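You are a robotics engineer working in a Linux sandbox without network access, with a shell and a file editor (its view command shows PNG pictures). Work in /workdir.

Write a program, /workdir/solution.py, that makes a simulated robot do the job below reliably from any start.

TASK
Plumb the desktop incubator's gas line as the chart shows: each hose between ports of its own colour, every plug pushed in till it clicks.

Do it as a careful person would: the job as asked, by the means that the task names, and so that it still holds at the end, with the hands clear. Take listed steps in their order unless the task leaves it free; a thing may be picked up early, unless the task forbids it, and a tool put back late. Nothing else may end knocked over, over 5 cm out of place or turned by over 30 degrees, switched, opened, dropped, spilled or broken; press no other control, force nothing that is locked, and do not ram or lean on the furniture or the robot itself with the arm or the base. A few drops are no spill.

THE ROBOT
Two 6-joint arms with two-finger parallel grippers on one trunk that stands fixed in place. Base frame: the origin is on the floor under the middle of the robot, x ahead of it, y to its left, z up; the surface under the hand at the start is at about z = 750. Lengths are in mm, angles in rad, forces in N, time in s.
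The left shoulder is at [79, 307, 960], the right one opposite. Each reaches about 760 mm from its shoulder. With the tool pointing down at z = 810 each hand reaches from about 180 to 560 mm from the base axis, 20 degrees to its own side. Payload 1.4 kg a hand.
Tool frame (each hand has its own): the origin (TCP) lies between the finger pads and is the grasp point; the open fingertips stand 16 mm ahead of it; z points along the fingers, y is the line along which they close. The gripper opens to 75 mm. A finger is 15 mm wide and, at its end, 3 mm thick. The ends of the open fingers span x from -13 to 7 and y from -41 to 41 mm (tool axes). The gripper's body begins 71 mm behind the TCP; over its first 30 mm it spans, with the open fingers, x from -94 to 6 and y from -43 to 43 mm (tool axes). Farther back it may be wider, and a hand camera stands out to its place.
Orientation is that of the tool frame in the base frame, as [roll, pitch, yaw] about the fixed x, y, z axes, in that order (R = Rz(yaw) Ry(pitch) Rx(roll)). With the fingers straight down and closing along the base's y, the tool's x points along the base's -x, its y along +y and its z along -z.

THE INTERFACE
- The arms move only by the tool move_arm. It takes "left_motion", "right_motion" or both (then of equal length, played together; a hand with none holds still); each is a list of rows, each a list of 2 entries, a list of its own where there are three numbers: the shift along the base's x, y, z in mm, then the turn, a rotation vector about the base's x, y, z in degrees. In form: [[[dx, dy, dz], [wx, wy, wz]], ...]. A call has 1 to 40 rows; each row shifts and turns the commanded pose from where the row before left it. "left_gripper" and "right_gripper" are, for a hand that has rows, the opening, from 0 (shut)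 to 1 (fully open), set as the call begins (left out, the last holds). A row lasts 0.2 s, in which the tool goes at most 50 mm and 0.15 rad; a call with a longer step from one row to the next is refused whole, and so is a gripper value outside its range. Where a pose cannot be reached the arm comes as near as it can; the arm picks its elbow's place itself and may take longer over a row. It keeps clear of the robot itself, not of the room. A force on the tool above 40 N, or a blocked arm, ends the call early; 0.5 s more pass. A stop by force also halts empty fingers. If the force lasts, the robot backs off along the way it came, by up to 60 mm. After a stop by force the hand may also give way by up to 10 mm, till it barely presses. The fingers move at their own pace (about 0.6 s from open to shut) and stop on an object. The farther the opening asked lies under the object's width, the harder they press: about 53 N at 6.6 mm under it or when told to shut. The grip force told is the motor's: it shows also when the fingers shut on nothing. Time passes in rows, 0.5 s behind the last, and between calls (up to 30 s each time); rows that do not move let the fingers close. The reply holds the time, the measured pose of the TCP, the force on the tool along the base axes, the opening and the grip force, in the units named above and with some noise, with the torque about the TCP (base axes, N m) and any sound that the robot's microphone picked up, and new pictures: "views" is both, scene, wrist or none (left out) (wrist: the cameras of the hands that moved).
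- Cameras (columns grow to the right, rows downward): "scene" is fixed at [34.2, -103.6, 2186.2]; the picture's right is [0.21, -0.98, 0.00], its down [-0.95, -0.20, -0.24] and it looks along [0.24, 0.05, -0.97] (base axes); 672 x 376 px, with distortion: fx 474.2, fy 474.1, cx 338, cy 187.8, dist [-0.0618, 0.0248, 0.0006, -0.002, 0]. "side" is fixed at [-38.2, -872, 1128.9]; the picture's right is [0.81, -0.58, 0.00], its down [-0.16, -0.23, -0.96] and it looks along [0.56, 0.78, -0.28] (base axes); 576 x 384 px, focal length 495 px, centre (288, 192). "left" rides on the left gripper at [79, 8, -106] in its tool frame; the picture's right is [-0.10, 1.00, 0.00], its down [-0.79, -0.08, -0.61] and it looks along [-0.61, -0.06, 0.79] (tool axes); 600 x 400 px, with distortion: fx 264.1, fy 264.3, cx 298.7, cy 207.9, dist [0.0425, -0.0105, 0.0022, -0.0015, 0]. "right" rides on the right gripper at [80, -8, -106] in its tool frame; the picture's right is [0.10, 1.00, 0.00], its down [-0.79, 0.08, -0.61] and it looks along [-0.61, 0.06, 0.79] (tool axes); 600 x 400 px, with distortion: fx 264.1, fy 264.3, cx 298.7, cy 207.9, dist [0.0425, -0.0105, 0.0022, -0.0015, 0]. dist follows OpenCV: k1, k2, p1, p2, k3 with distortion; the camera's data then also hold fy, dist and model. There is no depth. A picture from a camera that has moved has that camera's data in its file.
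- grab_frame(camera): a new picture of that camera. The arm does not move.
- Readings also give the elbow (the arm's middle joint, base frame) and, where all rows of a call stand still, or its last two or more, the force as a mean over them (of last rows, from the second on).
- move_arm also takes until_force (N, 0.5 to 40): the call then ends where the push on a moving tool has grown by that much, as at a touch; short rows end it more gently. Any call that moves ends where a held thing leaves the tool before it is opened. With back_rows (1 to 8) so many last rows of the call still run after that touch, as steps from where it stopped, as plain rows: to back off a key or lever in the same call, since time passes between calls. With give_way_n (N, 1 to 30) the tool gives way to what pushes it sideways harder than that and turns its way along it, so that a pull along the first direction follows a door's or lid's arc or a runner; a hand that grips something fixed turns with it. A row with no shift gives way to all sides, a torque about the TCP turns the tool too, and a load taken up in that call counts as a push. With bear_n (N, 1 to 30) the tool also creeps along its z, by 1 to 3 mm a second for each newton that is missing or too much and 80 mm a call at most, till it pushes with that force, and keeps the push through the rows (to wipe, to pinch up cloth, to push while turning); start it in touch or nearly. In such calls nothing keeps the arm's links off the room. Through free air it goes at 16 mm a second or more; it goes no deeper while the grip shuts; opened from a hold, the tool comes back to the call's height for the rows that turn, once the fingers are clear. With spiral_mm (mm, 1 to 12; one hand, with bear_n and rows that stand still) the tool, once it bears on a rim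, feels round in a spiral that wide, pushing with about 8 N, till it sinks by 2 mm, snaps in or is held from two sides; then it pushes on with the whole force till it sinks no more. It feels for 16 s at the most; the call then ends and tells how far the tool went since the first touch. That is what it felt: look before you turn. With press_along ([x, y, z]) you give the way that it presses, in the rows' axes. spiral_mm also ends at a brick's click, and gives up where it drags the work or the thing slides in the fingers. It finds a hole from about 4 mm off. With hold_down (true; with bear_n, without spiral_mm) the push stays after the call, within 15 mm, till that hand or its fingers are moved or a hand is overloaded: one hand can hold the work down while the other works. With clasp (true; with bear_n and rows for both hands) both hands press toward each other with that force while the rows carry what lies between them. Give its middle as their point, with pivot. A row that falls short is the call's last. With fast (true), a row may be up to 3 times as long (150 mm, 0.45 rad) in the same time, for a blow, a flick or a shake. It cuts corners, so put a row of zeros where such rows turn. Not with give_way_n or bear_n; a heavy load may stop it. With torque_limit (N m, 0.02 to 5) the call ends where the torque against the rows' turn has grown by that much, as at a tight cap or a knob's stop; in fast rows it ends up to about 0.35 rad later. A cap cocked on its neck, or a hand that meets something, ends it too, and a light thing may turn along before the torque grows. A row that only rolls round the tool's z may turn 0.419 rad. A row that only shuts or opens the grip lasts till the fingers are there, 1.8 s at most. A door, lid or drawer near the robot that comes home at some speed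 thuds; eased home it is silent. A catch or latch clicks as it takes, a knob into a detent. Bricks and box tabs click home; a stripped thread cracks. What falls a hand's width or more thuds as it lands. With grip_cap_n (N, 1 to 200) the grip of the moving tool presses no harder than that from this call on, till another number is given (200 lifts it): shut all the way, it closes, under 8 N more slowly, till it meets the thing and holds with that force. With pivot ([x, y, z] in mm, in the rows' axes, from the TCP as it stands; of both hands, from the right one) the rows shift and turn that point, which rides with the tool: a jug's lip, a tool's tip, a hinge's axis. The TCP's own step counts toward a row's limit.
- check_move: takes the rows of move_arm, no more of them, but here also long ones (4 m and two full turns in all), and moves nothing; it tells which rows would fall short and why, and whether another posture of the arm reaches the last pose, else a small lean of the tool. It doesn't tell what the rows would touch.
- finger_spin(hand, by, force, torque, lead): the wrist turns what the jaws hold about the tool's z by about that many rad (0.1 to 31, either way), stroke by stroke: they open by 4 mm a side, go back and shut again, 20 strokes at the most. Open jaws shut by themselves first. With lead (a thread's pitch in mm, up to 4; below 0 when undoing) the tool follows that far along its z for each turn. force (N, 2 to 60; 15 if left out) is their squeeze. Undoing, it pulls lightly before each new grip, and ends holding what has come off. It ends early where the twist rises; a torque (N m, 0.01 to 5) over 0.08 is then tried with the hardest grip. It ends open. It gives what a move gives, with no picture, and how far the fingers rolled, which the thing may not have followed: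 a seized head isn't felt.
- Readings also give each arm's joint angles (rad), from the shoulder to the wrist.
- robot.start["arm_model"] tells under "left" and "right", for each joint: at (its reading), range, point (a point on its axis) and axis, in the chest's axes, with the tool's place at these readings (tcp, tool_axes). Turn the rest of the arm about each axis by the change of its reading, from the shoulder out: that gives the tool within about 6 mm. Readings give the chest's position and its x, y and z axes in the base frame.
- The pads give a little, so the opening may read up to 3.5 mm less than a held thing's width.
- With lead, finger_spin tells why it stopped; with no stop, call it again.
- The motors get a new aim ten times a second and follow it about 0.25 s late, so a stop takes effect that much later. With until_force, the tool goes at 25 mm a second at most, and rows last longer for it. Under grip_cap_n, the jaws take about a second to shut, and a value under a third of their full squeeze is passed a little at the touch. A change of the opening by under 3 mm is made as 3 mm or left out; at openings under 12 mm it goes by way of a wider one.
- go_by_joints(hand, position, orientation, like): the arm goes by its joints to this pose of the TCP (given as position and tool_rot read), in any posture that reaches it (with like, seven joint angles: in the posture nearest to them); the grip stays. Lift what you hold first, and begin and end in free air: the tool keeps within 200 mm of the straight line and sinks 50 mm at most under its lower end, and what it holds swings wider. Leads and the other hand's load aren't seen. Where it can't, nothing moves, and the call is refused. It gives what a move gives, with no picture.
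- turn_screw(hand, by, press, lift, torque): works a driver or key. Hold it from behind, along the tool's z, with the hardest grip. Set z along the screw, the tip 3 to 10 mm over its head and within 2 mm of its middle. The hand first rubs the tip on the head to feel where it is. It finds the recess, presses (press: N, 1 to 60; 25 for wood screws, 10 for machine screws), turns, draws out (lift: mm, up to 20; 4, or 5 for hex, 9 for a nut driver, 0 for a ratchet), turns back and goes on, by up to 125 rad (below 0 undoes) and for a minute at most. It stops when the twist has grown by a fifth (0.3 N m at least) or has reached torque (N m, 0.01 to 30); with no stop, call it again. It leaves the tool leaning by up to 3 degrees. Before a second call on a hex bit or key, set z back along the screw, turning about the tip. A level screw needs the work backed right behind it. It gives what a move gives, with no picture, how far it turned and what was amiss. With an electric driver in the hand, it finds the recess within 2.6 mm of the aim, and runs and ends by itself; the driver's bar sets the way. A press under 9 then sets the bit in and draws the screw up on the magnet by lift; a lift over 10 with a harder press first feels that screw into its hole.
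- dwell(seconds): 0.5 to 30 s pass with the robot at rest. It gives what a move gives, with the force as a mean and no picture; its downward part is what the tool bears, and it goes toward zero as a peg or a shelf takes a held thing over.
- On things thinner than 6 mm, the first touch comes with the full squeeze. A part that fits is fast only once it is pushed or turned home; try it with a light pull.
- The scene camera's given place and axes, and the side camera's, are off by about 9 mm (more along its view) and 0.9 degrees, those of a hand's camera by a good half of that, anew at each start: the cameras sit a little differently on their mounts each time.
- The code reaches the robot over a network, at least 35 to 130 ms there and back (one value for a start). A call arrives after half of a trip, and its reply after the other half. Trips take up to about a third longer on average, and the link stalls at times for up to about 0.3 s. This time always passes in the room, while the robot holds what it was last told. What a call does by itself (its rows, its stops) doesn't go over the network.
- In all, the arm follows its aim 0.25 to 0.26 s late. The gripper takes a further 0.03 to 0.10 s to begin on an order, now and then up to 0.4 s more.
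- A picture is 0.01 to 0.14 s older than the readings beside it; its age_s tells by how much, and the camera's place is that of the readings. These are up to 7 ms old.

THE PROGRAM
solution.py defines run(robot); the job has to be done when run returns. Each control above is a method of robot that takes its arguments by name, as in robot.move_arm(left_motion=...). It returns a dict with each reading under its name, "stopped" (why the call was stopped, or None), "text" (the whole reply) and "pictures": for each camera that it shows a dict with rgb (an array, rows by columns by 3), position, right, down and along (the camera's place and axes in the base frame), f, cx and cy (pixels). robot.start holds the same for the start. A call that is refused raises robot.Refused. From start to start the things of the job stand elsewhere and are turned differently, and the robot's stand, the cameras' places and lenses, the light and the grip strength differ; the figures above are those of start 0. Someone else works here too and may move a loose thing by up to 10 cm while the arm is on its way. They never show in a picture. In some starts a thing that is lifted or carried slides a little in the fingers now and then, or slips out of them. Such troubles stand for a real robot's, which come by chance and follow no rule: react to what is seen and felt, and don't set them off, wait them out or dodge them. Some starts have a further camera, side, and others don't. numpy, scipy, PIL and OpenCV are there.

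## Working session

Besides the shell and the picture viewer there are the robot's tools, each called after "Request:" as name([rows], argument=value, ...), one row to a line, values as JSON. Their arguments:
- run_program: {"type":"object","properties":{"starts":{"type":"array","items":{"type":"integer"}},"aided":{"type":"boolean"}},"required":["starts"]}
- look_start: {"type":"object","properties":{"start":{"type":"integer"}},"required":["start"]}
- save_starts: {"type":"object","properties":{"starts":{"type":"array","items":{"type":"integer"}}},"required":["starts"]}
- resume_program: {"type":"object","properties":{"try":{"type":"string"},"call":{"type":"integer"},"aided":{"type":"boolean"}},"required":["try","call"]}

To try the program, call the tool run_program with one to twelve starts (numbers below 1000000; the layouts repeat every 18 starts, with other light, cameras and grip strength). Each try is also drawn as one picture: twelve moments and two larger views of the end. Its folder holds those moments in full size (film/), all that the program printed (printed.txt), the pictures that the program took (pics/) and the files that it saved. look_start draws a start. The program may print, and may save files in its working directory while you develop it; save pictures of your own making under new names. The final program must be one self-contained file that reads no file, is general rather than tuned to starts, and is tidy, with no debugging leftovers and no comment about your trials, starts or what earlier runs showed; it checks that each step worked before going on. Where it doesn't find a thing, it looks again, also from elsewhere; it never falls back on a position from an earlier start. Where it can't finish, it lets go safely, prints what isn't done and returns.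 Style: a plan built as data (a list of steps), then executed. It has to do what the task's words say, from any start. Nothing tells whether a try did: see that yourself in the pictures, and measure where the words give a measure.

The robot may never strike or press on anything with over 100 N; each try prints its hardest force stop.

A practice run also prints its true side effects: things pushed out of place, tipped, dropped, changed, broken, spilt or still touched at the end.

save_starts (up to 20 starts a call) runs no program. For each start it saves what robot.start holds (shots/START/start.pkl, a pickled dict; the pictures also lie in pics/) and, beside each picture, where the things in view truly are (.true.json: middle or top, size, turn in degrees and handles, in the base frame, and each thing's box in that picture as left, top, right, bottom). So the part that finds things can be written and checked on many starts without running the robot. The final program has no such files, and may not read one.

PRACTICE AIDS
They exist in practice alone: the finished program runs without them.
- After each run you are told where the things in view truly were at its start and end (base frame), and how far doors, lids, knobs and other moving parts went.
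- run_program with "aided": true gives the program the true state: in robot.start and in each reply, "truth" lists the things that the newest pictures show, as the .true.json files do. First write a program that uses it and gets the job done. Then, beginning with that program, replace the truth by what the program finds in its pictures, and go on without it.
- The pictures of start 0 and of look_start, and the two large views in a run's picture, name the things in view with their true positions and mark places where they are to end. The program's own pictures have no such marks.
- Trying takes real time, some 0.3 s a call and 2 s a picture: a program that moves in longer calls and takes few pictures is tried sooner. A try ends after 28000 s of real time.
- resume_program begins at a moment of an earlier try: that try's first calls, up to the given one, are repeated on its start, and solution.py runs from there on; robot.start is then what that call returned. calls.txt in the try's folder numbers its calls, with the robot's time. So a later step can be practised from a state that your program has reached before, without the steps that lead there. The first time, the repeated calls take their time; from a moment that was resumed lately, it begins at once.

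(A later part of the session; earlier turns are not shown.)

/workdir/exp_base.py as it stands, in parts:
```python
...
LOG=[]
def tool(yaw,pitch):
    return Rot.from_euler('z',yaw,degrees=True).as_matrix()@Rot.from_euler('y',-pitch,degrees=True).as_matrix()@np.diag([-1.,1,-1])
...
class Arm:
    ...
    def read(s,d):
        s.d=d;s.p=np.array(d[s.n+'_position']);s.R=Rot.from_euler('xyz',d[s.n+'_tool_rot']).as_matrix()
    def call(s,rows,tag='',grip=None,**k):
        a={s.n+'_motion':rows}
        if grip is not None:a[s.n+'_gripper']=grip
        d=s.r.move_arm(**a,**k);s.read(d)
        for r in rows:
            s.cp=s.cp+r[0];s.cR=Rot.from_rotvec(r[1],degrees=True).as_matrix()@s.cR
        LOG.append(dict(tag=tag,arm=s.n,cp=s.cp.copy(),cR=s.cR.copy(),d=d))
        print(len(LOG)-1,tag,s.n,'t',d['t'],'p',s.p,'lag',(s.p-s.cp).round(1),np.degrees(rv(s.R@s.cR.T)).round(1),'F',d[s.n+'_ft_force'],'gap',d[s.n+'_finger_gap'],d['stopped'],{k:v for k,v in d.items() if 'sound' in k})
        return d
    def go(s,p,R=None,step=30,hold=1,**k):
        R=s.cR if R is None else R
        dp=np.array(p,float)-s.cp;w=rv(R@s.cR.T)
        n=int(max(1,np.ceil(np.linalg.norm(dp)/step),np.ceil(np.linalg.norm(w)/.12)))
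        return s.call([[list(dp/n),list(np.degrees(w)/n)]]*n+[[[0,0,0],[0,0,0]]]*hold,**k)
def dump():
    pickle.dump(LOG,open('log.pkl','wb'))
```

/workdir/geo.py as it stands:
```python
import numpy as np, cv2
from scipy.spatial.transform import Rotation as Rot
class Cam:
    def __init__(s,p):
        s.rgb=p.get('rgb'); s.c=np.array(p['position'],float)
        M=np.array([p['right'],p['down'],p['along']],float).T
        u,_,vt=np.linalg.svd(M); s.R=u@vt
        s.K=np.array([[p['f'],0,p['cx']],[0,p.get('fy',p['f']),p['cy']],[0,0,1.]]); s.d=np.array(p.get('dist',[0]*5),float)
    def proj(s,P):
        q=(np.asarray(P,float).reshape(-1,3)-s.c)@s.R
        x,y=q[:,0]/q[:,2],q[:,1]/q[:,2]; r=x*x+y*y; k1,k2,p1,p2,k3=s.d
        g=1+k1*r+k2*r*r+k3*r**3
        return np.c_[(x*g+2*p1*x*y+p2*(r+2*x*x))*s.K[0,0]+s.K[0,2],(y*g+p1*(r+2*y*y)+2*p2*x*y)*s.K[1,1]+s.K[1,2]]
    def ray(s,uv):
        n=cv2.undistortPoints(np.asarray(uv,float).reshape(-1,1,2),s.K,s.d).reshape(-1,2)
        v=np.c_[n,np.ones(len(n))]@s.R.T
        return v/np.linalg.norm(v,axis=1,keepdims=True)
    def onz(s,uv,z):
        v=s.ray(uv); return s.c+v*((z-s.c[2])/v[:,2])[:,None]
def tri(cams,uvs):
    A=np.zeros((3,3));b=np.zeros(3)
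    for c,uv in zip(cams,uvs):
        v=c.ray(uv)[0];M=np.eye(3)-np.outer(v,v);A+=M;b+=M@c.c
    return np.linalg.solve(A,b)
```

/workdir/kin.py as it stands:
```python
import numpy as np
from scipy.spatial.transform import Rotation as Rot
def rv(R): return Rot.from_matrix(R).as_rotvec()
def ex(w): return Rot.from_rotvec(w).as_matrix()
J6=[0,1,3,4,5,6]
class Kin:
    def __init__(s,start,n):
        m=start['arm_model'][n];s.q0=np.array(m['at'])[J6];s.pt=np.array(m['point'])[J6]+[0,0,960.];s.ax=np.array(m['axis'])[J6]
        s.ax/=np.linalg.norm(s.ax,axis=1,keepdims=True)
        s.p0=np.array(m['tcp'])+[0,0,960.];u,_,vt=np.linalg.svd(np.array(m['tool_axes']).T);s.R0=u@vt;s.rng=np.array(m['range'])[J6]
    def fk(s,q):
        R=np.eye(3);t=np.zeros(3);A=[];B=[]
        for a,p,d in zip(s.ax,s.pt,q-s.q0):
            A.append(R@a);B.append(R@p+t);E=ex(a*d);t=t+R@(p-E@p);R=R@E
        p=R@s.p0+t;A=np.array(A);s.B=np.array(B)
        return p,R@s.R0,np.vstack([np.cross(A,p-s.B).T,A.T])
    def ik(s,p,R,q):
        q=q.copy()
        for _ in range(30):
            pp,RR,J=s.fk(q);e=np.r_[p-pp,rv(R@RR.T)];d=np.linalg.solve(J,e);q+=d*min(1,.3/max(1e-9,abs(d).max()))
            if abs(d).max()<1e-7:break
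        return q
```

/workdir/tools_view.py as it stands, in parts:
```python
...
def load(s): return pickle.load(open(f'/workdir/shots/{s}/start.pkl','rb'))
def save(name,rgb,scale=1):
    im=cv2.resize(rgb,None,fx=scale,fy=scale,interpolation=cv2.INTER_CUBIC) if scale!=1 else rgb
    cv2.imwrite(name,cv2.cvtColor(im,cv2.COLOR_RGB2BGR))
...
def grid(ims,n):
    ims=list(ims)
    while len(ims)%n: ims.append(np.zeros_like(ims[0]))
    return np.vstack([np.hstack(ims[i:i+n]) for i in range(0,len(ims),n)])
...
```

```bash
cd /workdir; cat > fitk.py <<'EOF'
from kin import *; from geo import *; from tools_view import *
from scipy.optimize import least_squares
np.set_printoptions(precision=2,suppress=True,linewidth=170)
L=log('002');S=L[0]['d'];V,P,mask=pickle.load(open('tmp/sfm1.pkl','rb'))
K={n:Kin(S,n) for n in ('left','right')}
D=[]
for i,n,c in V:
    d=L[i]['d'];c0=Cam(d['pictures'][n]);q=np.array(d[n+'_joint angles'])[J6]
    p=np.array(d[n+'_position']);R=Rot.from_euler('xyz',d[n+'_tool_rot']).as_matrix()
    k=K[n];_,_,J=k.fk(q);B=k.B.copy();A=J[3:].T
    g=np.zeros(6)
    for m,pos,upto in ((1.5,(B[1]+B[2])/2,2),(1.0,(B[2]+B[3])/2,3),(.5,B[4],4),(1.0,B[5]+R[:,2]*30,6)):
        for j in range(upto): g[j]+=A[j]@np.cross((pos-B[j])/1000,[0,0,-9.81*m])
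    qc=k.ik(L[i]['cp'],L[i]['cR'],q)
    D.append((n,c0,c,A,B,R,g,qc-q,q))
def res(x,mode):
    out=[]
    for n,c0,c,A,B,R,g,lag,q in D:
        y=x[7:][(n=='right')*30:][:30]
        dq=y[:6]+(y[12:18]*g if mode>0 else 0)+(y[18:24]*lag if mode>1 else 0)+(y[24:30]*(q-K[n].q0) if mode>2 else 0)
        w=A.T@dq+R@y[6:9]+x[:3];t=np.cross(A,c0.c-B).T@dq+R@y[9:12]*1000+x[3:6]*1000+np.cross(x[:3],c0.c-[500,0,780])+x[6]*(c0.c-[500,0,780])
        out.append(np.r_[np.degrees(rv(c.R@c0.R.T)-w)/.1,(c.c-c0.c-t)/.4])
    pr=np.r_[[.05]*3,[.01]*3,.01,np.tile(np.r_[[.04]*6,[.01]*3,[.004]*3,[.02]*6,[.5]*6,[.02]*6],2)]
    return np.r_[np.ravel(out),x/pr]
for mode in range(4):
    o=least_squares(res,np.zeros(67),args=(mode,));r=o.fun[:-67].reshape(-1,6)*([.1]*3+[.4]*3)
    print(mode,'rms',r.std(0),'glob',np.degrees(o.x[:3]),o.x[3:7]*1000)
    for y in (o.x[7:37],o.x[37:]): print('  dq',np.degrees(y[:6]),'cam',np.degrees(y[6:9]),y[9:12]*1000,'g',y[12:18]*1000,'lag',y[18:24],'gain',y[24:]*100)
print(np.array([d[6] for d in D])[::5])
EOF
python3 fitk.py
```

```text
0 rms [0.09 0.14 0.21 0.64 0.65 0.61] glob [ 0.16  2.36 -0.69] [-10.85   3.59  -2.1    0.36]
  dq [ 0.61 -0.13  0.28 -1.9   2.49  2.65] cam [-0.67 -0.56 -0.15] [ 0.68 -1.01  3.33] g [ 0. -0.  0.  0. -0.  0.] lag [0. 0. 0. 0. 0. 0.] gain [-0.  0. -0.  0. -0. -0.]
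  dq [ 0.98  0.49  0.19 -2.8   2.24 -2.13] cam [-0.06 -0.43 -0.1 ] [-0.6  -2.07  1.7 ] g [0. 0. 0. 0. 0. 0.] lag [0. 0. 0. 0. 0. 0.] gain [0. 0. 0. 0. 0. 0.]
1 rms [0.1  0.12 0.18 0.63 0.68 0.55] glob [ 0.21  2.3  -0.67] [-10.85   3.99  -0.01   0.18]
  dq [ 0.62  0.2   0.49 -2.03  2.4   2.66] cam [-0.73 -0.97 -0.17] [ 1.3  -0.94  5.85] g [ 0.   -0.34 -1.57 11.38 25.83  0.12] lag [ 0.  0.  0. -0.  0.  0.] gain [-0. -0. -0. -0. -0. -0.]
  dq [ 0.95  0.73 -0.83 -3.18  2.26 -2.16] cam [-0.03 -0.82 -0.09] [-0.35 -2.1   3.23] g [ 0.   -0.07  2.98 13.2  27.08 -0.2 ] lag [0. 0. 0. 0. 0. 0.] gain [0. 0. 0. 0. 0. 0.]
2 rms [0.07 0.09 0.08 0.44 0.51 0.51] glob [ 0.23  2.06 -1.01] [-8.31  1.48  2.14 -0.3 ]
  dq [ 0.34  0.14  1.28 -1.29  2.43  2.75] cam [-0.7  -0.58 -0.15] [ 3.84 -0.86  4.47] g [ -0.    -0.51  -2.5  -12.23   7.75  -0.04] lag [-0.37 -0.01  0.01 -0.13 -0.15 -0.13] gain [-0.  0.  0. -0. -0. -0.]
  dq [ 1.31  0.59 -0.24 -2.87  2.19 -2.23] cam [ 0.02 -0.43 -0.04] [ 0.45 -2.22  3.46] g [-0.    0.29  1.21  3.46  6.36 -0.17] lag [-0.26 -0.04 -0.02 -0.07 -0.17 -0.12] gain [0. 0. 0. 0. 0. 0.]
3 rms [0.07 0.07 0.08 0.38 0.48 0.47] glob [ 0.24  2.02 -0.94] [-7.16  2.1   2.69 -1.09]
  dq [ 0.36  0.35  0.07 -0.72  2.42  2.74] cam [-0.72 -0.54 -0.17] [ 3.21 -0.36  4.32] g [  0.    -1.66   2.13 -28.16   1.33  -0.03] lag [-0.33 -0.01  0.02 -0.17 -0.16 -0.13] gain [ 0.38  1.68  0.92 -0.08 -0.12  0.22]
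  dq [ 1.22  0.35 -0.64 -2.55  2.2  -2.22] cam [-0.   -0.59 -0.06] [ 1.37 -2.23  4.16] g [ -0.     0.6    2.89 -15.33  -2.72  -0.14] lag [-0.26 -0.03 -0.01 -0.05 -0.15 -0.13] gain [ 0.23 -0.4  -0.29 -1.65 -0.97  0.41]
[[ 0.    7.71  5.53  0.81  0.12 -0.  ]
 [ 0.    7.13  4.98  1.02  0.16  0.  ]
 [ 0.    8.28  5.03  1.01 -0.08  0.  ]
 [ 0.   10.3   5.65  0.76 -0.19 -0.  ]
 [ 0.    7.1   4.96  1.02  0.16  0.  ]
 [ 0.    8.41  5.09  1.   -0.09 -0.  ]
 [ 0.   10.36  5.65  0.74 -0.19 -0.  ]]
```

```bash
cd /workdir; cat > align.py <<'EOF'
from kin import *; from geo import *; from tools_view import *
from scipy.optimize import least_squares
np.set_printoptions(precision=2,suppress=True,linewidth=170)
L=log('002');S=L[0]['d'];V,P,mask=pickle.load(open('tmp/sfm1.pkl','rb'))
print(L[6]['d']['truth'].keys() if isinstance(L[6]['d']['truth'],dict) else type(L[6]['d']['truth']), str(L[6]['d']['truth'])[:100])
O=[]
for i,n,c in V:
    T=L[i]['d']['truth']
    if isinstance(T,dict): T=T.get(n,T); T=T['things'] if isinstance(T,dict) else T
    for t in T:
        if 'plug' in t['name'] and 'box' in t: O.append((c,t))
print(len(O),O[0][1])
EOF
python3 align.py; ls runs/002_start0/pics | tail -4
```

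```text
<class 'list'> [{'name': 'black gas hose', 'centre': [296.0, 367.0, 753.0], 'corners': [[231.0, 396.0, 753.0], [227
081_left.json
081_left.png
082_left.json
082_left.pngTraceback (most recent call last):
  File "/workdir/align.py", line 12, in <module>
    print(len(O),O[0][1])
                 ~^^^
IndexError: list index out of range
```

```bash
cd /workdir; cat > align.py <<'EOF'
from kin import *; from geo import *; from tools_view import *
from scipy.optimize import least_squares
np.set_printoptions(precision=2,suppress=True,linewidth=170)
L=log('002');S=L[0]['d'];V,P,mask=pickle.load(open('tmp/sfm1.pkl','rb'))
# level the frame: fronts upright, row level, ports 38 above the bench
n=np.array([1,-.00802,-.04007]);n/=np.linalg.norm(n)
a=np.array([498.66+.00802*360+.1,360,782.3]);b=np.array([498.66-.00802*447.5,-447.5,779.3])
ey=(a-b)/np.linalg.norm(a-b);ez=np.cross(n,ey);ez/=np.linalg.norm(ez);ex_=np.cross(ey,ez);M=np.array([ex_,ey,ez])
for i,nm,c in V: c.c=M@(c.c-a)+[507,357,788];c.R=M@c.R
T=[t for t in L[6]['d']['truth'] if 'plug' in t['name'] and t['name'][:3] in('blu','yel','gre')]
A=[];B=[]
for t in T:
    cs=[];us=[]
    for i,nm,c in V:
        u=c.proj(t['centre'])[0];q=(np.array(t['centre'])-c.c)@c.R
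        if q[2]<60 or np.linalg.norm(q)>260 or not(30<u[0]<570 and 30<u[1]<370) or not mask[nm][int(u[1]),int(u[0])]: continue
        h=cv2.cvtColor(cv2.GaussianBlur(c.rgb,(0,0),1),cv2.COLOR_RGB2HSV);m=(h[...,1]>130).astype(np.uint8)
        r=int(264*5/q[2]);m=cv2.morphologyEx(m,cv2.MORPH_OPEN,cv2.getStructuringElement(2,(2*r+1,2*r+1)))
        k,lab,st,ce=cv2.connectedComponentsWithStats(m)
        if k<2: continue
        j=np.argmin(np.linalg.norm(ce[1:]-u,axis=1))+1
        if np.linalg.norm(ce[j]-u)<25: cs.append(c);us.append(ce[j])
    if len(cs)>2:
        p=tri(cs,us);print(t['name'],t['centre'],t['yaw'],len(cs),p,p-t['centre'])
pickle.dump(V,open('tmp/V.pkl','wb'))
EOF
python3 align.py
```

```text
yellow hose plug [465.0, 207.0, 758.0] -117.0 5 [466.5  210.82 756.  ] [ 1.5   3.82 -2.  ]
yellow hose plug [438.0, 153.0, 758.0] -117.0 10 [439.74 157.02 755.89] [ 1.74  4.02 -2.11]
blue hose plug [467.0, -14.0, 758.0] -97.0 10 [468.5  -12.08 756.43] [ 1.5   1.92 -1.57]
blue hose plug [460.0, -74.0, 758.0] -97.0 11 [460.64 -71.88 756.76] [ 0.64  2.12 -1.24]
```

```bash
cd /workdir; python3 -c "
from geo import *; from tools_view import *
ims=[]
for s in (0,4,12):
  d=load(s)
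  for n in ('left','right'):
    c=Cam(d['pictures'][n]);p=np.array(d[n+'_position']);R=Rot.from_euler('xyz',d[n+'_tool_rot']).as_matrix()
    print(s,n,((c.c-p)@R).round(1),(R.T@c.R).T.round(3).tolist(),c.K[0],c.d)
    for sg in (1,-1):
      u=c.proj(p+R@[0,sg*39,16])[0];x0,y0=int(u[0])-25,int(u[1])-20
      im=cv2.resize(c.rgb[y0:y0+50,x0:x0+50],None,fx=6,fy=6,interpolation=cv2.INTER_CUBIC)
      for P,col in (([0,sg*37.5,16],(255,0,0)),([7,sg*37.5,16],(0,255,0)),([-13,sg*37.5,16],(0,0,255)),([0,sg*37.5,0],(255,255,0)),([0,sg*40.5,16],(255,0,255))):
        v=(c.proj(p+R@P)[0]-[x0,y0]+.5)*6;cv2.circle(im,(int(v[0]),int(v[1])),3,col,-1)
      ims.append(im)
save('tmp/a.png',grid(ims,4))
"
```

```text
0 left [  79.3    6.9 -107. ] [[-0.099, 0.995, 0.001], [-0.786, -0.078, -0.613], [-0.61, -0.061, 0.79]] [264.1   0.  298.7] [ 0.0425 -0.0105  0.0022 -0.0015  0.    ]
0 right [  80.    -9.1 -106. ] [[0.097, 0.995, 0.001], [-0.786, 0.077, -0.613], [-0.611, 0.058, 0.79]] [264.1   0.  298.7] [ 0.0425 -0.0105  0.0022 -0.0015  0.    ]
4 left [  79.5    6.7 -106.6] [[-0.096, 0.995, 0.002], [-0.787, -0.075, -0.613], [-0.61, -0.06, 0.79]] [264.1   0.  298.7] [ 0.0425 -0.0105  0.0022 -0.0015  0.    ]
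4 right [  80.2   -8.7 -106.1] [[0.099, 0.995, 0.0], [-0.787, 0.078, -0.613], [-0.61, 0.06, 0.79]] [264.1   0.  298.7] [ 0.0425 -0.0105  0.0022 -0.0015  0.    ]
12 left [  79.     6.9 -107. ] [[-0.098, 0.995, 0.001], [-0.788, -0.077, -0.61], [-0.607, -0.06, 0.792]] [264.1   0.  298.7] [ 0.0425 -0.0105  0.0022 -0.0015  0.    ]
12 right [  79.8   -8.6 -106. ] [[0.096, 0.995, 0.0], [-0.788, 0.077, -0.61], [-0.608, 0.059, 0.792]] [264.1   0.  298.7] [ 0.0425 -0.0105  0.0022 -0.0015  0.    ]
```

View /workdir/tmp/a.png

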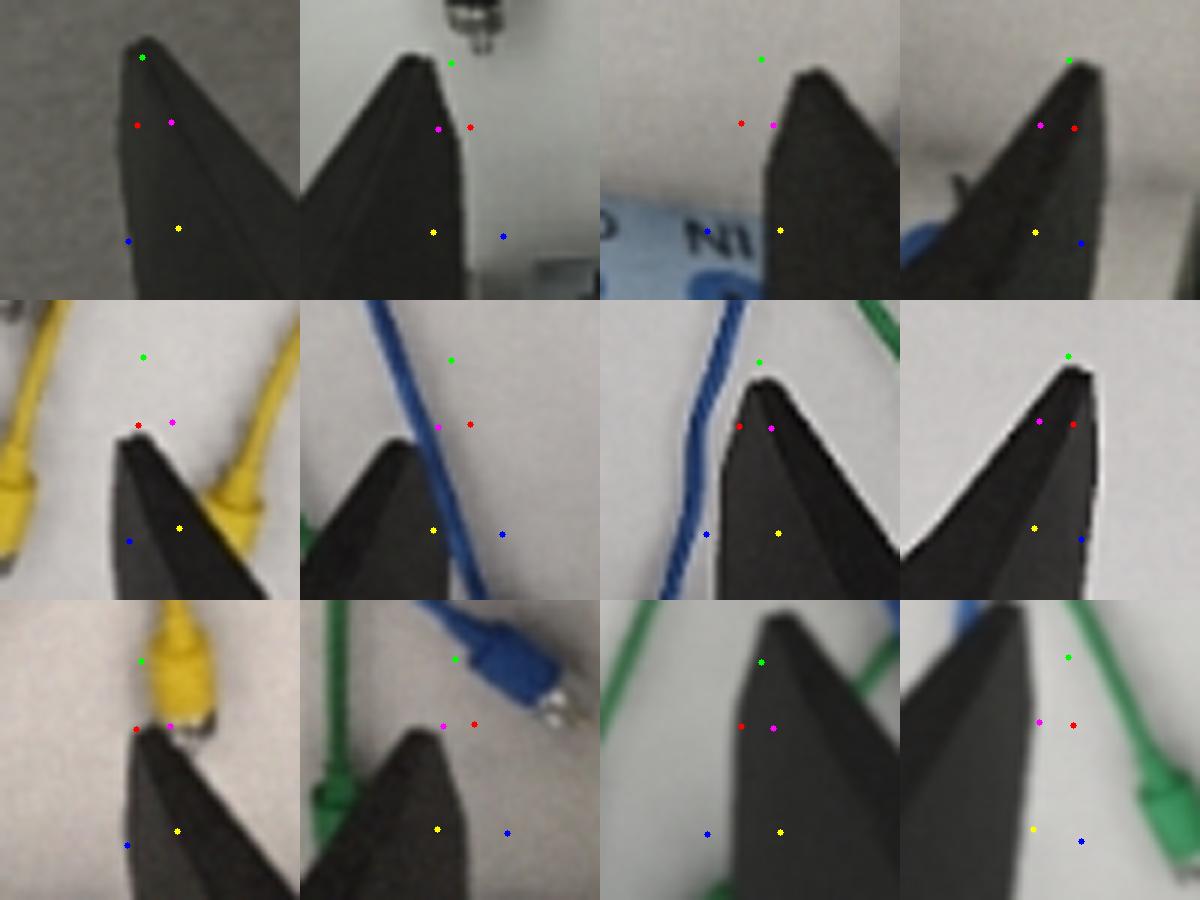

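```bash
cd /workdir; cat > tips.py <<'EOF'
from geo import *; from tools_view import *
def find_tip(grey,guess):
    Z=4;x0,y0=int(guess[0])-28,int(guess[1])-28
    g=cv2.resize(grey[y0:y0+70,x0:x0+57].astype(np.float32),None,fx=Z,fy=Z,interpolation=cv2.INTER_CUBIC)
    dark=np.percentile(g[-40:],20);light=np.percentile(g[:100],50)
    if light<100: return None
    m=cv2.morphologyEx((g<(dark+light)/2).astype(np.uint8),cv2.MORPH_OPEN,np.ones((7,7)))
    n,lab=cv2.connectedComponents(m);k=np.bincount(lab[-1][lab[-1]>0]).argmax()
    v,u=np.nonzero(lab==k);top=v.min();near=v<top+3*Z
    if top==0 or not 40<near.sum()<400 or not 1100<(v<top+12*Z).sum()<2600: return None
    return np.array([(u[near].mean()+.5)/Z-.5+x0,top/Z-.5+y0])
if __name__=='__main__':
  for n in ('left','right'):
    O=[]
    for s in range(18):
        d=load(s);c=Cam(d['pictures'][n]);p=np.array(d[n+'_position']);R=Rot.from_euler('xyz',d[n+'_tool_rot']).as_matrix();o=[]
        for sg in (1,-1):
            t=find_tip(c.rgb.max(2),c.proj(p+R@[4,sg*40,16])[0])
            if t is None: o.append([np.nan]*3);continue
            v=c.ray(t)[0]@R;c0=(c.c-p)@R;o.append(c0+v*(16-c0[2])/v[2])
        O.append(np.ravel(o))
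    O=np.array(O);print(n,np.sum(~np.isnan(O),0),np.nanmean(O,0).round(1),np.nanstd(O,0).round(1),np.nanmean(O[:,1]-O[:,4]),np.nanstd(O[:,1]-O[:,4]));print(O[:,[0,1,3,4]].round(0).tolist())
EOF
python3 tips.py
```

```text
left [12 12 12 16 16 16] [  3.4  39.6  16.    4.5 -42.7  16. ] [4.9 2.3 0.  5.3 4.  0. ] 81.79212409484037 2.641390830498721
[[nan, nan, 8.0, -41.0], [2.0, 42.0, 2.0, -35.0], [nan, nan, 16.0, -43.0], [6.0, 40.0, 6.0, -42.0], [-1.0, 37.0, 1.0, -49.0], [nan, nan, 4.0, -48.0], [2.0, 37.0, 3.0, -47.0], [nan, nan, 1.0, -43.0], [nan, nan, -2.0, -50.0], [nan, nan, 8.0, -42.0], [7.0, 41.0, 7.0, -40.0], [9.0, 38.0, 9.0, -41.0], [1.0, 39.0, nan, nan], [8.0, 42.0, 6.0, -39.0], [-9.0, 42.0, -9.0, -40.0], [4.0, 41.0, 4.0, -42.0], [7.0, 40.0, 7.0, -42.0], [5.0, 35.0, nan, nan]]
right [15 15 15 17 17 17] [  7.2  38.9  16.    6.9 -39.5  16. ] [3.  4.3 0.  3.  3.2 0. ] 78.71283294756608 4.6771766296953885
[[nan, nan, 7.0, -37.0], [nan, nan, 6.0, -39.0], [8.0, 47.0, 9.0, -37.0], [2.0, 41.0, 3.0, -39.0], [5.0, 39.0, 6.0, -37.0], [10.0, 41.0, nan, nan], [1.0, 30.0, 1.0, -44.0], [10.0, 39.0, 11.0, -39.0], [6.0, 34.0, 6.0, -44.0], [nan, nan, 3.0, -38.0], [7.0, 34.0, 7.0, -43.0], [9.0, 37.0, 9.0, -40.0], [12.0, 38.0, 13.0, -43.0], [5.0, 47.0, 7.0, -46.0], [6.0, 39.0, 6.0, -37.0], [11.0, 38.0, 12.0, -36.0], [6.0, 38.0, 7.0, -37.0], [8.0, 43.0, 7.0, -36.0]]
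```

```bash
cd /workdir; cat > e2.py <<'EOF'
def run(robot):
    np.set_printoptions(precision=1,suppress=True,linewidth=170)
    LOG.append(dict(tag='start',d=robot.start))
    rng=np.random.default_rng(0)
    try:
      for n,sg in (('right',-1),('left',1)):
        A=Arm(robot,n);k=Kin(robot.start,n)
        p=np.array([400,sg*250,900.]);R=tool(0,30)
        d=robot.go_by_joints(hand=n,position=list(p),orientation=list(Rot.from_matrix(R).as_euler('xyz')))
        A.read(d);A.cp=p;A.cR=R;print(d['text'] if sg<0 else '')
        qm=lambda:np.array(A.d[n+'_joint angles'])[J6]
        def path(qs,tag):
            rows=[];p,R=A.cp,A.cR
            for q in qs:
                p2,R2,_=k.fk(q);rows.append([list(p2-p),list(np.degrees(rv(R2@R.T)))]);p,R=p2,R2
            d=A.call(rows,tag=tag,quiet=True)
            print(tag,'t',d['t'],'lag',1000*(qm()-qs[-1]),'cart',A.p-A.cp,'F',d[n+'_ft_force'],d[n+'_wrist_torque'],d['stopped'])
        q0=k.ik(p,R,qm())
        for j in range(6):
            for s in (1,-1):
                e=np.eye(6)[j]*s*.06
                path([q0+e,q0+e,q0+e*.66,q0+e*.33,q0,q0],f'j{j}{s:+d}')
        D=np.array([10,20,20,22,20,22])*1e-3
        for it in range(6):
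          for mode in range(3):
            q1=k.ik(np.array([rng.uniform(380,450),sg*rng.uniform(0,420),rng.uniform(830,880)]),tool(rng.uniform(-10,10),30),qm())
            qa=k.ik(A.cp,A.cR,qm())
            path(list(np.linspace(qa,q1,15)[1:])+[q1],'far')
            sgn=np.array([1,1,-1,1,1,1])
            if mode==0: seq=[a*(-1)**i for i,a in enumerate(np.linspace(1.5,.5,10)) for _ in range(2)]
            if mode==1: seq=[a*(-1)**i for i,a in enumerate(np.linspace(2.2,.5,18))]
            if mode==2: seq=[a*(-1)**i for i,a in enumerate(np.linspace(1.3,.5,6)) for _ in range(3)]
            path([q1+D*sgn*a for a in seq]+[q1,q1],f'   dither{mode}')
        A.go([280,sg*400,950],tool(0,20))
    finally:
        dump()
EOF
sed -i "s/def call(s,rows,tag='',grip=None,\*\*k)/def call(s,rows,tag='',grip=None,quiet=False,**k)/; s/^        print(len(LOG)-1,tag/        quiet or print(len(LOG)-1,tag/" exp_base.py
cat exp_base.py kin.py e2.py > solution.py
```

```text
(no output)
```

Request:
run_program(starts=[0])

```text
start 0: the program ran to its end; ended at 356 s after 100 calls; force stops 0; side effects: none; picture: runs/003_start0/film.png
truly, at the start (base frame, mm): black gas hose middle [296.0, 367.0, 753.0]; black hose plug middle [410.0, 384.0, 758.0], turned -97.0 degrees; black hose plug middle [404.0, 325.0, 758.0], turned -97.0 degrees; black gas hose middle [252.0, 131.0, 753.0]; black hose plug middle [361.0, 94.0, 758.0], turned -124.0 degrees; black hose plug middle [328.0, 44.0, 758.0], turned -124.0 degrees; yellow gas hose middle [349.0, 232.0, 753.0]; yellow hose plug middle [465.0, 207.0, 758.0], turned -117.0 degrees; yellow hose plug middle [438.0, 153.0, 758.0], turned -117.0 degrees; blue gas hose middle [349.0, -29.0, 753.0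]; blue hose plug middle [467.0, -14.0, 758.0], turned -97.0 degrees; blue hose plug middle [460.0, -74.0, 758.0], turned -97.0 degrees; green gas hose middle [255.0, -294.0, 753.0]; green hose plug middle [360.0, -246.0, 758.0], turned -80.0 degrees; green hose plug middle [370.0, -305.0, 758.0], turned -80.0 degrees; blue gas hose middle [330.0, -429.0, 753.0]
truly, at the end (base frame, mm): black gas hose middle [296.0, 367.0, 753.0]; black hose plug middle [410.0, 384.0, 758.0], turned -97.0 degrees; black hose plug middle [404.0, 325.0, 758.0], turned -97.0 degrees; black gas hose middle [252.0, 131.0, 753.0]; black hose plug middle [361.0, 94.0, 758.0], turned -124.0 degrees; black hose plug middle [328.0, 44.0, 758.0], turned -124.0 degrees; yellow gas hose middle [349.0, 232.0, 753.0]; yellow hose plug middle [465.0, 207.0, 758.0], turned -117.0 degrees; yellow hose plug middle [438.0, 153.0, 758.0], turned -117.0 degrees; blue gas hose middle [349.0, -29.0, 753.0]; blue hose plug middle [467.0, -14.0, 758.0], turned -97.0 degrees; blue hose plug middle [460.0, -74.0, 758.0], turned -97.0 degrees; green gas hose middle [255.0, -294.0, 753.0]; green hose plug middle [360.0, -246.0, 758.0], turned -80.0 degrees; green hose plug middle [370.0, -305.0, 758.0], turned -80.0 degrees; blue gas hose middle [330.0, -429.0, 753.0]
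.9 lag [ 12.2  23.4 -17.4  22.3  14.1  19.4] cart [-1.1 -2.  -3.7] F [3.5, -2.3, -0.3] [0.05, 0.02, 0.07] None
   dither2 t 277.6 lag [7.2 2.4 1.6 2.3 3.1 3.4] cart [-1.2 -1.9 -1.1] F [-1.1, -1.0, -0.2] [-0.01, 0.01, 0.0] None
far t 281.2 lag [ 11.2  22.2 -14.5   5.2  19.3  23.3] cart [ 2.4 -1.5 -2.2] F [4.8, -0.1, -0.2] [0.03, 0.04, 0.09] None
   dither0 t 286.4 lag [ 2.2  7.2 -0.5  0.2  1.3  2.3] cart [ 0.2 -0.9 -1.3] F [1.1, -0.5, -0.7] [0.02, 0.02, 0.02] None
far t 290.0 lag [  1.1 -21.8  30.2 -25.4 -17.2 -19.5] cart [-2.8 -0.6  2. ] F [-3.7, 3.8, -0.8] [-0.08, 0.01, -0.07] None
   dither1 t 294.6 lag [ 1.1  4.2 -2.8  4.6  0.8 -0.5] cart [-0.3  0.2 -1.3] F [-0.3, -1.4, -0.5] [0.0, -0.01, 0.0] None
far t 298.3 lag [ 12.9  34.4 -14.1  10.8  18.1  23.1] cart [ -2.6  -2.7 -11. ] F [4.6, -4.8, 0.2] [0.05, -0.02, 0.07] None
   dither2 t 302.9 lag [ 5.9  6.4 -0.1 -0.2  8.1  7.1] cart [-1.  -1.7 -2.4] F [-0.6, 1.8, -0.8] [0.0, -0.04, 0.04] None
far t 306.6 lag [  8.8  25.6 -26.1  28.1  15.3  19.4] cart [ 0.4 -1.2 -2.3] F [4.1, -1.9, -0.9] [0.06, 0.01, 0.08] None
   dither0 t 311.6 lag [ 4.8  4.6  4.9 -2.9  4.3  6.4] cart [-1.3 -1.1 -1.9] F [-1.9, 1.0, 0.2] [-0.04, -0.01, 0.03] None
far t 315.2 lag [ 0.3 -9.2 13.7 -9.6 -9.  -7.9] cart [-2.  -0.2  0.1] F [-3.5, 3.9, 0.2] [-0.03, 0.02, -0.07] None
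   dither1 t 319.9 lag [ 3.3 13.8 -3.3  2.4  5.   4.1] cart [-0.8 -0.5 -3.8] F [-0.1, -0.5, -0.6] [0.0, 0.0, 0.01] None
far t 323.5 lag [ 13.3  32.9 -30.7  25.4 -12.   -9.5] cart [-2.3 -6.6 -4.6] F [4.1, -2.5, 0.7] [-0.01, 0.05, -0.02] None
   dither2 t 328.2 lag [4.3 2.9 2.3 2.4 2.  2.5] cart [-2.2 -0.5 -1.9] F [-0.8, -0.2, -0.8] [0.03, 0.01, -0.02] None
far t 331.8 lag [ 13.6 -13.6 -18.3  19.6  20.4  26.8] cart [ 3.1 -4.   8.9] F [1.1, -0.9, 2.3] [0.0, 0.0, 0.06] None
   dither0 t 336.9 lag [ 6.6  0.4  7.7 -1.4  6.4  5.8] cart [-2.6 -1.6 -2.1] F [-0.7, 0.1, 0.2] [0.0, 0.01, 0.0] None
far t 340.5 lag [ 15.6  22.2  22.6 -13.4  19.7  28. ] cart [ -7.3  -2.7 -13.9] F [-0.7, -1.5, -2.7] [0.03, -0.09, 0.08] None
   dither1 t 345.1 lag [ 8.6 11.2 -1.4 -1.4  8.7  8. ] cart [-0.6 -2.4 -3.3] F [0.5, -0.2, -0.2] [0.04, 0.0, 0.04] None
far t 348.8 lag [  2.7  21.  -21.8  21.9  19.8  25.8] cart [ 0.8  1.4 -2.5] F [3.5, 0.4, -0.7] [0.02, 0.05, 0.07] None
   dither2 t 353.5 lag [ 9.7  2.  -2.8  1.9  7.8  9.8] cart [-0.4 -2.3 -0.3] F [1.3, -0.4, -1.0] [-0.03, 0.04, 0.0] None
98  left t 355.9 p [280.2 398.4 940.4] lag [ 0.2 -1.6 -9.6] [0.1 1.2 0.9] F [0.5, 0.1, -1.7] gap 75.0 None {}
```

```bash
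cd /workdir; grep -v '^far' runs/003_start0/printed.txt | cut -c1-150 | sed -n '1,3p;20,66p'
```

```text
t: 1.2
left_position: [296.0, 406.0, 1000.5]
left_tool_rot: [-3.14, -0.016, -3.124]
j0+1 t 3.0 lag [  3.2  17.5 -12.5  13.9  -8.5   4.4] cart [-0.4  2.5 -2.7] F [1.0, 1.7, 0.0] [0.02, 0.05, -0.01] None
j0-1 t 4.8 lag [ -8.8  17.5 -12.5  11.9  -6.5   4.4] cart [ 0.5 -1.9 -2.4] F [2.4, -0.4, 0.9] [0.02, 0.05, 0.04] None
j1+1 t 6.7 lag [ -8.8  24.5 -12.5  11.9  -6.5   4.4] cart [-0.  -2.  -5.1] F [3.7, -0.3, 0.5] [0.0, 0.07, -0.03] None
j1-1 t 8.5 lag [ -8.8 -12.5 -12.5   9.9  -6.5   4.4] cart [ 2.5 -1.4  6.9] F [0.2, -1.1, 1.5] [0.01, 0.06, 0.01] None
j2+1 t 10.4 lag [ -3.8 -10.5  16.5   6.9  -6.5   6.4] cart [-6.5 -0.8 -2.5] F [-2.9, -1.9, -0.9] [0.07, 0.0, 0.01] None
j2-1 t 12.2 lag [ -3.8  -8.5 -17.5   1.9  -6.5   4.4] cart [6.  1.2 8.8] F [0.9, 0.0, 0.9] [-0.03, 0.02, -0.01] None
j3+1 t 14.1 lag [ -3.8  -8.5 -17.5  22.9  -6.5   6.4] cart [1.  0.3 6.4] F [1.5, 0.6, 2.6] [0.03, 0.08, 0.02] None
j3-1 t 16.0 lag [ -3.8  -8.5 -16.5 -12.1  -6.5   6.4] cart [8.1 1.4 8.9] F [0.2, -1.0, 1.1] [0.06, -0.08, 0.04] None
j4+1 t 17.8 lag [ -1.8  -8.5 -12.5  -7.1   8.5   6.4] cart [ 6.4 -0.9  7.4] F [0.7, -0.6, 0.1] [0.01, -0.05, 0.01] None
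j4-1 t 19.6 lag [ -1.8  -8.5 -12.5  -7.1 -12.5   4.4] cart [5.9 2.6 7.2] F [0.6, 0.3, 0.8] [0.06, 0.01, 0.01] None
j5+1 t 21.5 lag [ -1.8  -8.5 -12.5  -7.1  -8.5  11.4] cart [6.  2.3 7.2] F [-0.9, -0.7, 0.8] [0.03, -0.03, 0.0] None
j5-1 t 23.3 lag [ -1.8  -8.5 -12.5  -7.1  -6.5  -9.6] cart [6.1 0.8 7.1] F [0.4, -0.2, 1.2] [0.04, -0.03, 0.06] None
   dither0 t 32.0 lag [-2.2  6.1  1.3  4.4 -0.4 -1.7] cart [-1.8 -1.8 -2.8] F [-0.7, 0.2, -0.6] [0.03, -0.04, -0.02] None
   dither1 t 40.3 lag [ 6.1 13.3 -2.2  2.3  4.9  1. ] cart [-1.   2.6 -4.6] F [2.2, -0.6, 0.1] [-0.01, 0.03, 0.01] None
   dither2 t 48.6 lag [ 2.5  0.8  7.5 -1.2 -0.5 -1.1] cart [-1.9  1.5 -2.1] F [1.3, -1.4, -0.5] [0.0, 0.04, 0.01] None
   dither0 t 57.2 lag [-0.7  6.2  5.9  1.6  2.  -2. ] cart [-1.9 -2.4 -5.1] F [-0.1, 0.6, -0.7] [0.0, 0.03, 0.01] None
   dither1 t 65.5 lag [ 5.5 11.1 -2.1  6.1 -0.7  1.2] cart [-2.3  1.2 -4.3] F [1.0, 0.4, -0.4] [0.03, 0.05, -0.01] None
   dither2 t 73.9 lag [-1.   1.9  7.  -7.6 -3.1  1.2] cart [-0.5 -0.2 -2.1] F [-1.1, -1.1, 0.5] [0.0, 0.0, 0.02] None
   dither0 t 82.5 lag [-1.8  0.3  3.5 -0.6 -2.7 -1.8] cart [-0.4 -1.1 -0.7] F [-0.4, 0.1, -1.0] [-0.02, -0.05, -0.03] None
   dither1 t 90.8 lag [ 2.9  5.9  0.   5.6 -0.2  0. ] cart [-2.3  0.4 -2.8] F [1.0, 0.5, -0.8] [0.02, 0.04, -0.04] None
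   dither2 t 99.1 lag [ 0.2  2.8 -2.7  3.9  2.1  5.9] cart [-0.4  0.1 -0.6] F [-0.1, 0.8, -1.1] [0.02, 0.0, -0.01] None
   dither0 t 107.8 lag [-2.1  3.7  6.  -3.5  1.4  2. ] cart [-1.8 -0.5 -2.8] F [0.7, 1.2, -0.6] [-0.01, -0.02, -0.05] None
   dither1 t 116.1 lag [ 0.8 -2.1 -0.3  3.5  0.  -3.2] cart [-0.6 -0.7  0.6] F [-0.9, -1.7, -0.2] [-0.01, -0.07, 0.0] None
   dither2 t 124.3 lag [-2.3 -4.2  7.3  2.8 -0.   0.9] cart [-2.7  0.  -0.9] F [-1.3, 1.0, 0.7] [0.01, 0.0, 0.0] None
   dither0 t 133.0 lag [-1.   1.4  3.9 -1.3 -1.9 -2.3] cart [-1.2 -0.3 -1.5] F [0.4, 0.3, 0.2] [-0.03, 0.01, 0.02] None
   dither1 t 141.3 lag [-2.2 -2.6 10.3 -8.  -0.1 -0.4] cart [ 0.1 -1.6 -1. ] F [0.4, -0.9, -0.3] [0.01, -0.02, 0.0] None
   dither2 t 149.6 lag [ 0.2  3.4 -2.   2.6 -0.4 -2.1] cart [ 0.1 -0.1 -0.8] F [1.9, 0.5, 0.6] [0.0, 0.03, 0.0] None
   dither0 t 158.5 lag [-1.3  8.9  0.4 -0.4 -0.5 -2.7] cart [-1.1 -1.4 -3.8] F [-0.6, 0.1, -0.2] [-0.02, -0.01, 0.0] None
   dither1 t 166.8 lag [-1.5  4.2  1.4  5.4 -1.1 -3.8] cart [-2.  -0.9 -2. ] F [0.2, -0.5, -0.4] [-0.02, 0.0, -0.03] None
   dither2 t 175.1 lag [-0.  -2.5  3.3  5.  -0.7  2.5] cart [-1.9 -1.  -0.5] F [-1.1, -1.2, -0.2] [0.01, 0.0, 0.01] None
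49  right t 178.5 p [ 277.5 -402.2  949. ] lag [-2.5 -2.2 -1. ] [-0.5 -0.3 -0.9] F [-1.6, 2.2, -1.9] gap 75.0 None {}

j0+1 t 181.5 lag [  5.1  17.7 -14.1  15.5 -10.6 -12.8] cart [-0.5 -2.8 -2.2] F [3.7, -0.3, 0.3] [0.01, 0.05, 0.0] None
j0-1 t 183.4 lag [ -3.9  17.7 -10.1   9.5  -8.6 -12.8] cart [ 0.2  0.6 -2.7] F [4.5, 0.0, 0.1] [0.04, 0.07, -0.06] None
j1+1 t 185.2 lag [ -3.9  26.7 -12.1   9.5  -8.6 -12.8] cart [ 0.1  0.4 -5.3] F [3.0, 0.2, -0.5] [0.0, 0.03, -0.03] None
j1-1 t 187.1 lag [ -3.9  -8.3 -12.1   9.5  -8.6 -12.8] cart [2.2 0.1 6. ] F [0.0, 0.4, 1.2] [-0.01, 0.04, -0.05] None
j2+1 t 188.9 lag [ -3.9  -8.3  22.9   1.5  -8.6 -14.8] cart [-6.8  1.8 -4.1] F [-3.8, 0.6, 0.1] [0.04, -0.02, -0.06] None
j2-1 t 190.7 lag [ -1.9  -8.3 -14.1   1.5  -8.6 -11.8] cart [ 4.8 -0.9  7.2] F [0.1, -0.5, 0.9] [-0.04, 0.0, -0.06] None
j3+1 t 192.6 lag [ -1.9  -8.3 -12.1  15.5  -8.6  -9.8] cart [ 1.3 -0.6  6. ] F [1.8, 0.1, 0.9] [0.0, 0.07, -0.04] None
j3-1 t 194.4 lag [ -1.9  -8.3 -10.1 -21.5  -8.6  -9.8] cart [ 8.4 -1.8  8.4] F [1.3, 0.4, 2.2] [0.01, -0.03, -0.04] None
j4+1 t 196.2 lag [ -1.9  -8.3 -10.1  -9.5  12.4  -9.8] cart [6.7 2.3 7.5] F [0.0, 0.6, 0.1] [0.09, -0.08, 0.02] None
j4-1 t 198.1 lag [ -1.9  -8.3 -10.1 -11.5 -13.6  -9.8] cart [ 6.  -1.7  7.1] F [0.0, 0.6, 0.9] [-0.02, -0.04, -0.01] None
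j5+1 t 199.9 lag [ -1.9  -8.3 -10.1  -7.5 -10.6  18.2] cart [ 5.5 -2.9  6.9] F [-0.8, 0.1, 0.5] [-0.05, -0.04, 0.04] None
j5-1 t 201.8 lag [ -3.9  -8.3 -10.1  -7.5 -12.6 -19.8] cart [ 5.4 -0.7  7. ] F [0.1, 0.9, 1.3] [-0.01, -0.07, -0.08] None
   dither0 t 210.4 lag [ 1.2  0.8 -0.1  1.1  1.6  2.6] cart [-0.3 -0.4 -0.4] F [-0.5, 0.7, -1.1] [0.03, -0.02, -0.01] None
   dither1 t 218.7 lag [ 5.4  6.7 -2.5  1.1  7.1  6.3] cart [ 0.1 -1.1 -2. ] F [3.4, 1.7, -0.3] [-0.03, 0.02, -0.01] None
   dither2 t 227.1 lag [-0.2  0.6  9.8 -0.2  0.1 -0.8] cart [-3.4  1.1 -2.9] F [0.7, 0.7, -0.9] [0.02, 0.04, 0.02] None
```

```bash
cd /workdir; cat > fitk2.py <<'EOF'
from kin import *; from geo import *; from tools_view import *; from tips import find_tip
from scipy.optimize import least_squares
np.set_printoptions(precision=2,suppress=True,linewidth=170)
L=log('002');S=L[0]['d'];V=pickle.load(open('tmp/V.pkl','rb'))
for n in ('left','right'):
    k=Kin(S,n);D=[(np.array(L[i]['d'][n+'_joint angles'])[J6],c) for i,m,c in V if m==n]
    c0=Cam(S['pictures'][n]);p,R,_=k.fk(np.array(S[n+'_joint angles'])[J6]);Mc=(c0.c-p)@R;MR=R.T@c0.R
    g=np.percentile([c.rgb.max(2) for _,c in D],85,axis=0)
    T=np.array([[6,39.5,16],[6,-39.5,16]]);tips=np.array([find_tip(g,c0.proj(p+R@t)[0]) for t in T])
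    def res(x):
        out=[];mc=Mc+x[9:12];mR=ex(x[6:9])@MR
        for q,c in D:
            p,R,_=k.fk(q+x[:6]);out+=[np.degrees(rv(c.R@(R@mR).T))/.12,(c.c+[-1.2,-2.5,1.7]+x[12:]-p-R@mc)/.6]
        c0.c=mc;c0.R=mR
        return np.r_[np.ravel(out),(c0.proj(T)-tips).ravel()/.5,x/([.04]*6+[.01]*3+[5]*3+[1]*3)]
    o=least_squares(res,np.zeros(15));x=o.x
    print(n,o.fun[:-19].reshape(-1,6).std(0),o.fun[-19:-15],np.degrees(x[:9]),x[9:])
    print(f"CAL['{n}']=",[np.round(v,5).tolist() for v in (x[:6],Mc+x[9:12],rv(ex(x[6:9])@MR))])
EOF
python3 fitk2.py
```

```text
left [0.56 0.99 1.69 1.05 1.05 0.8 ] [ 0.13 -0.17  0.43  0.  ] [ 0.8  -0.36  0.12 -1.43  2.58  2.99 -0.53 -0.66  0.17] [-0.62  0.61 -0.83  1.02  1.1  -0.56]
CAL['left']= [[0.01398, -0.00623, 0.00202, -0.02497, 0.04494, 0.05221], [78.64423, 7.19782, -107.69341], [-0.51085, -0.55029, 1.60611]]
right [0.87 1.45 1.96 1.01 1.27 1.24] [-1.18 -0.5   0.65 -0.46] [ 0.72  0.26  0.14 -2.5   2.28 -2.    0.01 -0.26 -0.34] [ 0.71 -3.82 -0.32  2.42 -1.61 -3.81]
CAL['right']= [[0.01264, 0.00453, 0.00239, -0.0437, 0.03978, -0.03486], [80.55271, -12.70809, -106.41245], [-0.5406, -0.48913, 1.4088]]
```

```bash
cd /workdir; cat > e3base.py <<'EOF'
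CAL={}
CAL['left']= [[0.01398, -0.00623, 0.00202, -0.02497, 0.04494, 0.05221], [78.64423, 7.19782, -107.69341], [-0.51085, -0.55029, 1.60611]]
CAL['right']= [[0.01264, 0.00453, 0.00239, -0.0437, 0.03978, -0.03486], [80.55271, -12.70809, -106.41245], [-0.5406, -0.48913, 1.4088]]
np.set_printoptions(precision=1,suppress=True,linewidth=170)
TIP=np.array([6,0,16.])
class A2(Arm):
    def __init__(s,robot,n):
        Arm.__init__(s,robot,n);s.k=Kin(robot.start,n);s.dq=np.array(CAL[n][0]);s.qc=s.q();s.cp,s.cR,_=s.k.fk(s.qc)
        D=np.array([10,20,20,20,16,20])*1e-3;s.hi=D.copy();s.lo=-D
    def q(s): return np.array(s.d[s.n+'_joint angles'])[J6]
    def true(s):
        q=s.k.ik(s.p,s.R,s.q());return s.k.fk(q+s.dq)[:2]
    def path(s,qs,**k):
        rows=[];p,R=s.cp,s.cR
        for q in qs:
            p2,R2,_=s.k.fk(q);rows.append([list(p2-p),list(np.degrees(rv(R2@R.T)))]);p,R=p2,R2
        s.qc=qs[-1];d=s.call(rows,quiet=True,**k);LOG[-1]['qc']=s.qc.copy()
        x=[l for l in d['text'].split('\n') if not l.startswith(('left','right','chest','t:'))]
        if x: print('   >>',x)
        return d
    def travel(s,p,R,step=25,**k):
        p0,R0=s.true();w=rv(R@R0.T);n=int(max(2,np.ceil(np.linalg.norm(p-p0)/step),np.ceil(np.linalg.norm(w)/.1)))
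        qs=[];q=s.q()+s.dq
        for t in np.linspace(0,1,n+1)[1:]:
            q=s.k.ik(p0+(p-p0)*t,ex(w*t)@R0,q);qs.append(q-s.dq+(s.hi+s.lo)/2)
        return s.path(qs,**k)
    def place(s,p,R,n=3,tag='',tol=.6,**k):
        qd=s.k.ik(p,R,s.q()+s.dq)-s.dq
        for i in range(n):
            q=s.q();e=qd-q;mid=(s.hi+s.lo)/2
            lag=np.where(e>.001,s.hi,np.where(e<-.001,s.lo,mid));m=int(np.ceil(np.linalg.norm(p-s.true()[0])/6))
            qs=[q+e*t+lag for t in np.linspace(0,1,m+1)[1:]]
            s.path(qs+[qs[-1]]*2+[qd+mid],tag=tag,**k)
            r=qd-s.q();s.hi+=np.where(e>.001,np.clip(r,-.008,.008),0);s.lo+=np.where(e<-.001,np.clip(r,-.008,.008),0)
            pp,RR=s.true();print(tag,i,'t',s.d['t'],'err',pp-p,np.degrees(rv(RR@R.T)),'q',-1000*r,'hi',1000*s.hi,'lo',1000*s.lo,'F',s.d[s.n+'_ft_force'])
            if np.linalg.norm(pp-p)<tol: break
    def snap(s,tag,cams=None):
        for c in cams or [s.n]:
            d=s.r.grab_frame(camera=c);LOG.append(dict(tag=tag,cam=c,d=d,last=s.d));print('pic',len(LOG)-1,tag,c)
    def grip(s,g,n=4,**k):
        d=s.path([s.qc]*n,grip=g,tag='grip',**k);print('gap',d[s.n+'_finger_gap'],d[s.n+'_grip_force'],s.true()[0])
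EOF
cat > e3.py <<'EOF'
def run(robot):
    LOG.append(dict(tag='start',d=robot.start))
    L,R=A2(robot,'left'),A2(robot,'right')
    try:
        L.travel(np.array([400,250,930.]),tool(-30,20))
        R.travel(np.array([400,-60,900.]),tool(0,32),grip=.5)
        c=np.array([467,-14,758.]);Q=tool(-7,32);ax=np.array([np.cos(np.radians(-7)),np.sin(np.radians(-7)),0])
        g=c-3*ax+[0,0,-5.5]-Q@TIP
        R.travel(g+[-15,0,50],Q);R.place(g+[-15,0,40],Q,tag='above');R.snap('above')
        R.place(g+[-4,0,12],Q,tag='near');R.place(g,Q,tag='at');R.snap('at')
        R.grip(0);R.snap('shut')
        p,Q=R.true();G=(c-p)@Q;print('G',G)
        R.place(p+[-20,0,35],Q,n=1,tag='lift');R.snap('lift')
        port=np.array([505.8,66,789.7]);Q=tool(0,32)
        R.travel(port-[50,0,-8]-Q@G,Q,step=12);R.place(port-[45,0,0]-Q@G,Q,n=4,tag='front')
        L.travel(np.array([440,170,860.]),tool(-75,25));L.travel(np.array([465,135,815.]),tool(-85,28),step=12)
        R.snap('front',['right','left'])
        R.place(port-[32,0,0]-Q@G,Q,n=3,tag='close');R.snap('close',['right','left'])
    finally:
        dump()
EOF
cat exp_base.py kin.py e3base.py e3.py > solution.py
```

```text
(no output)
```

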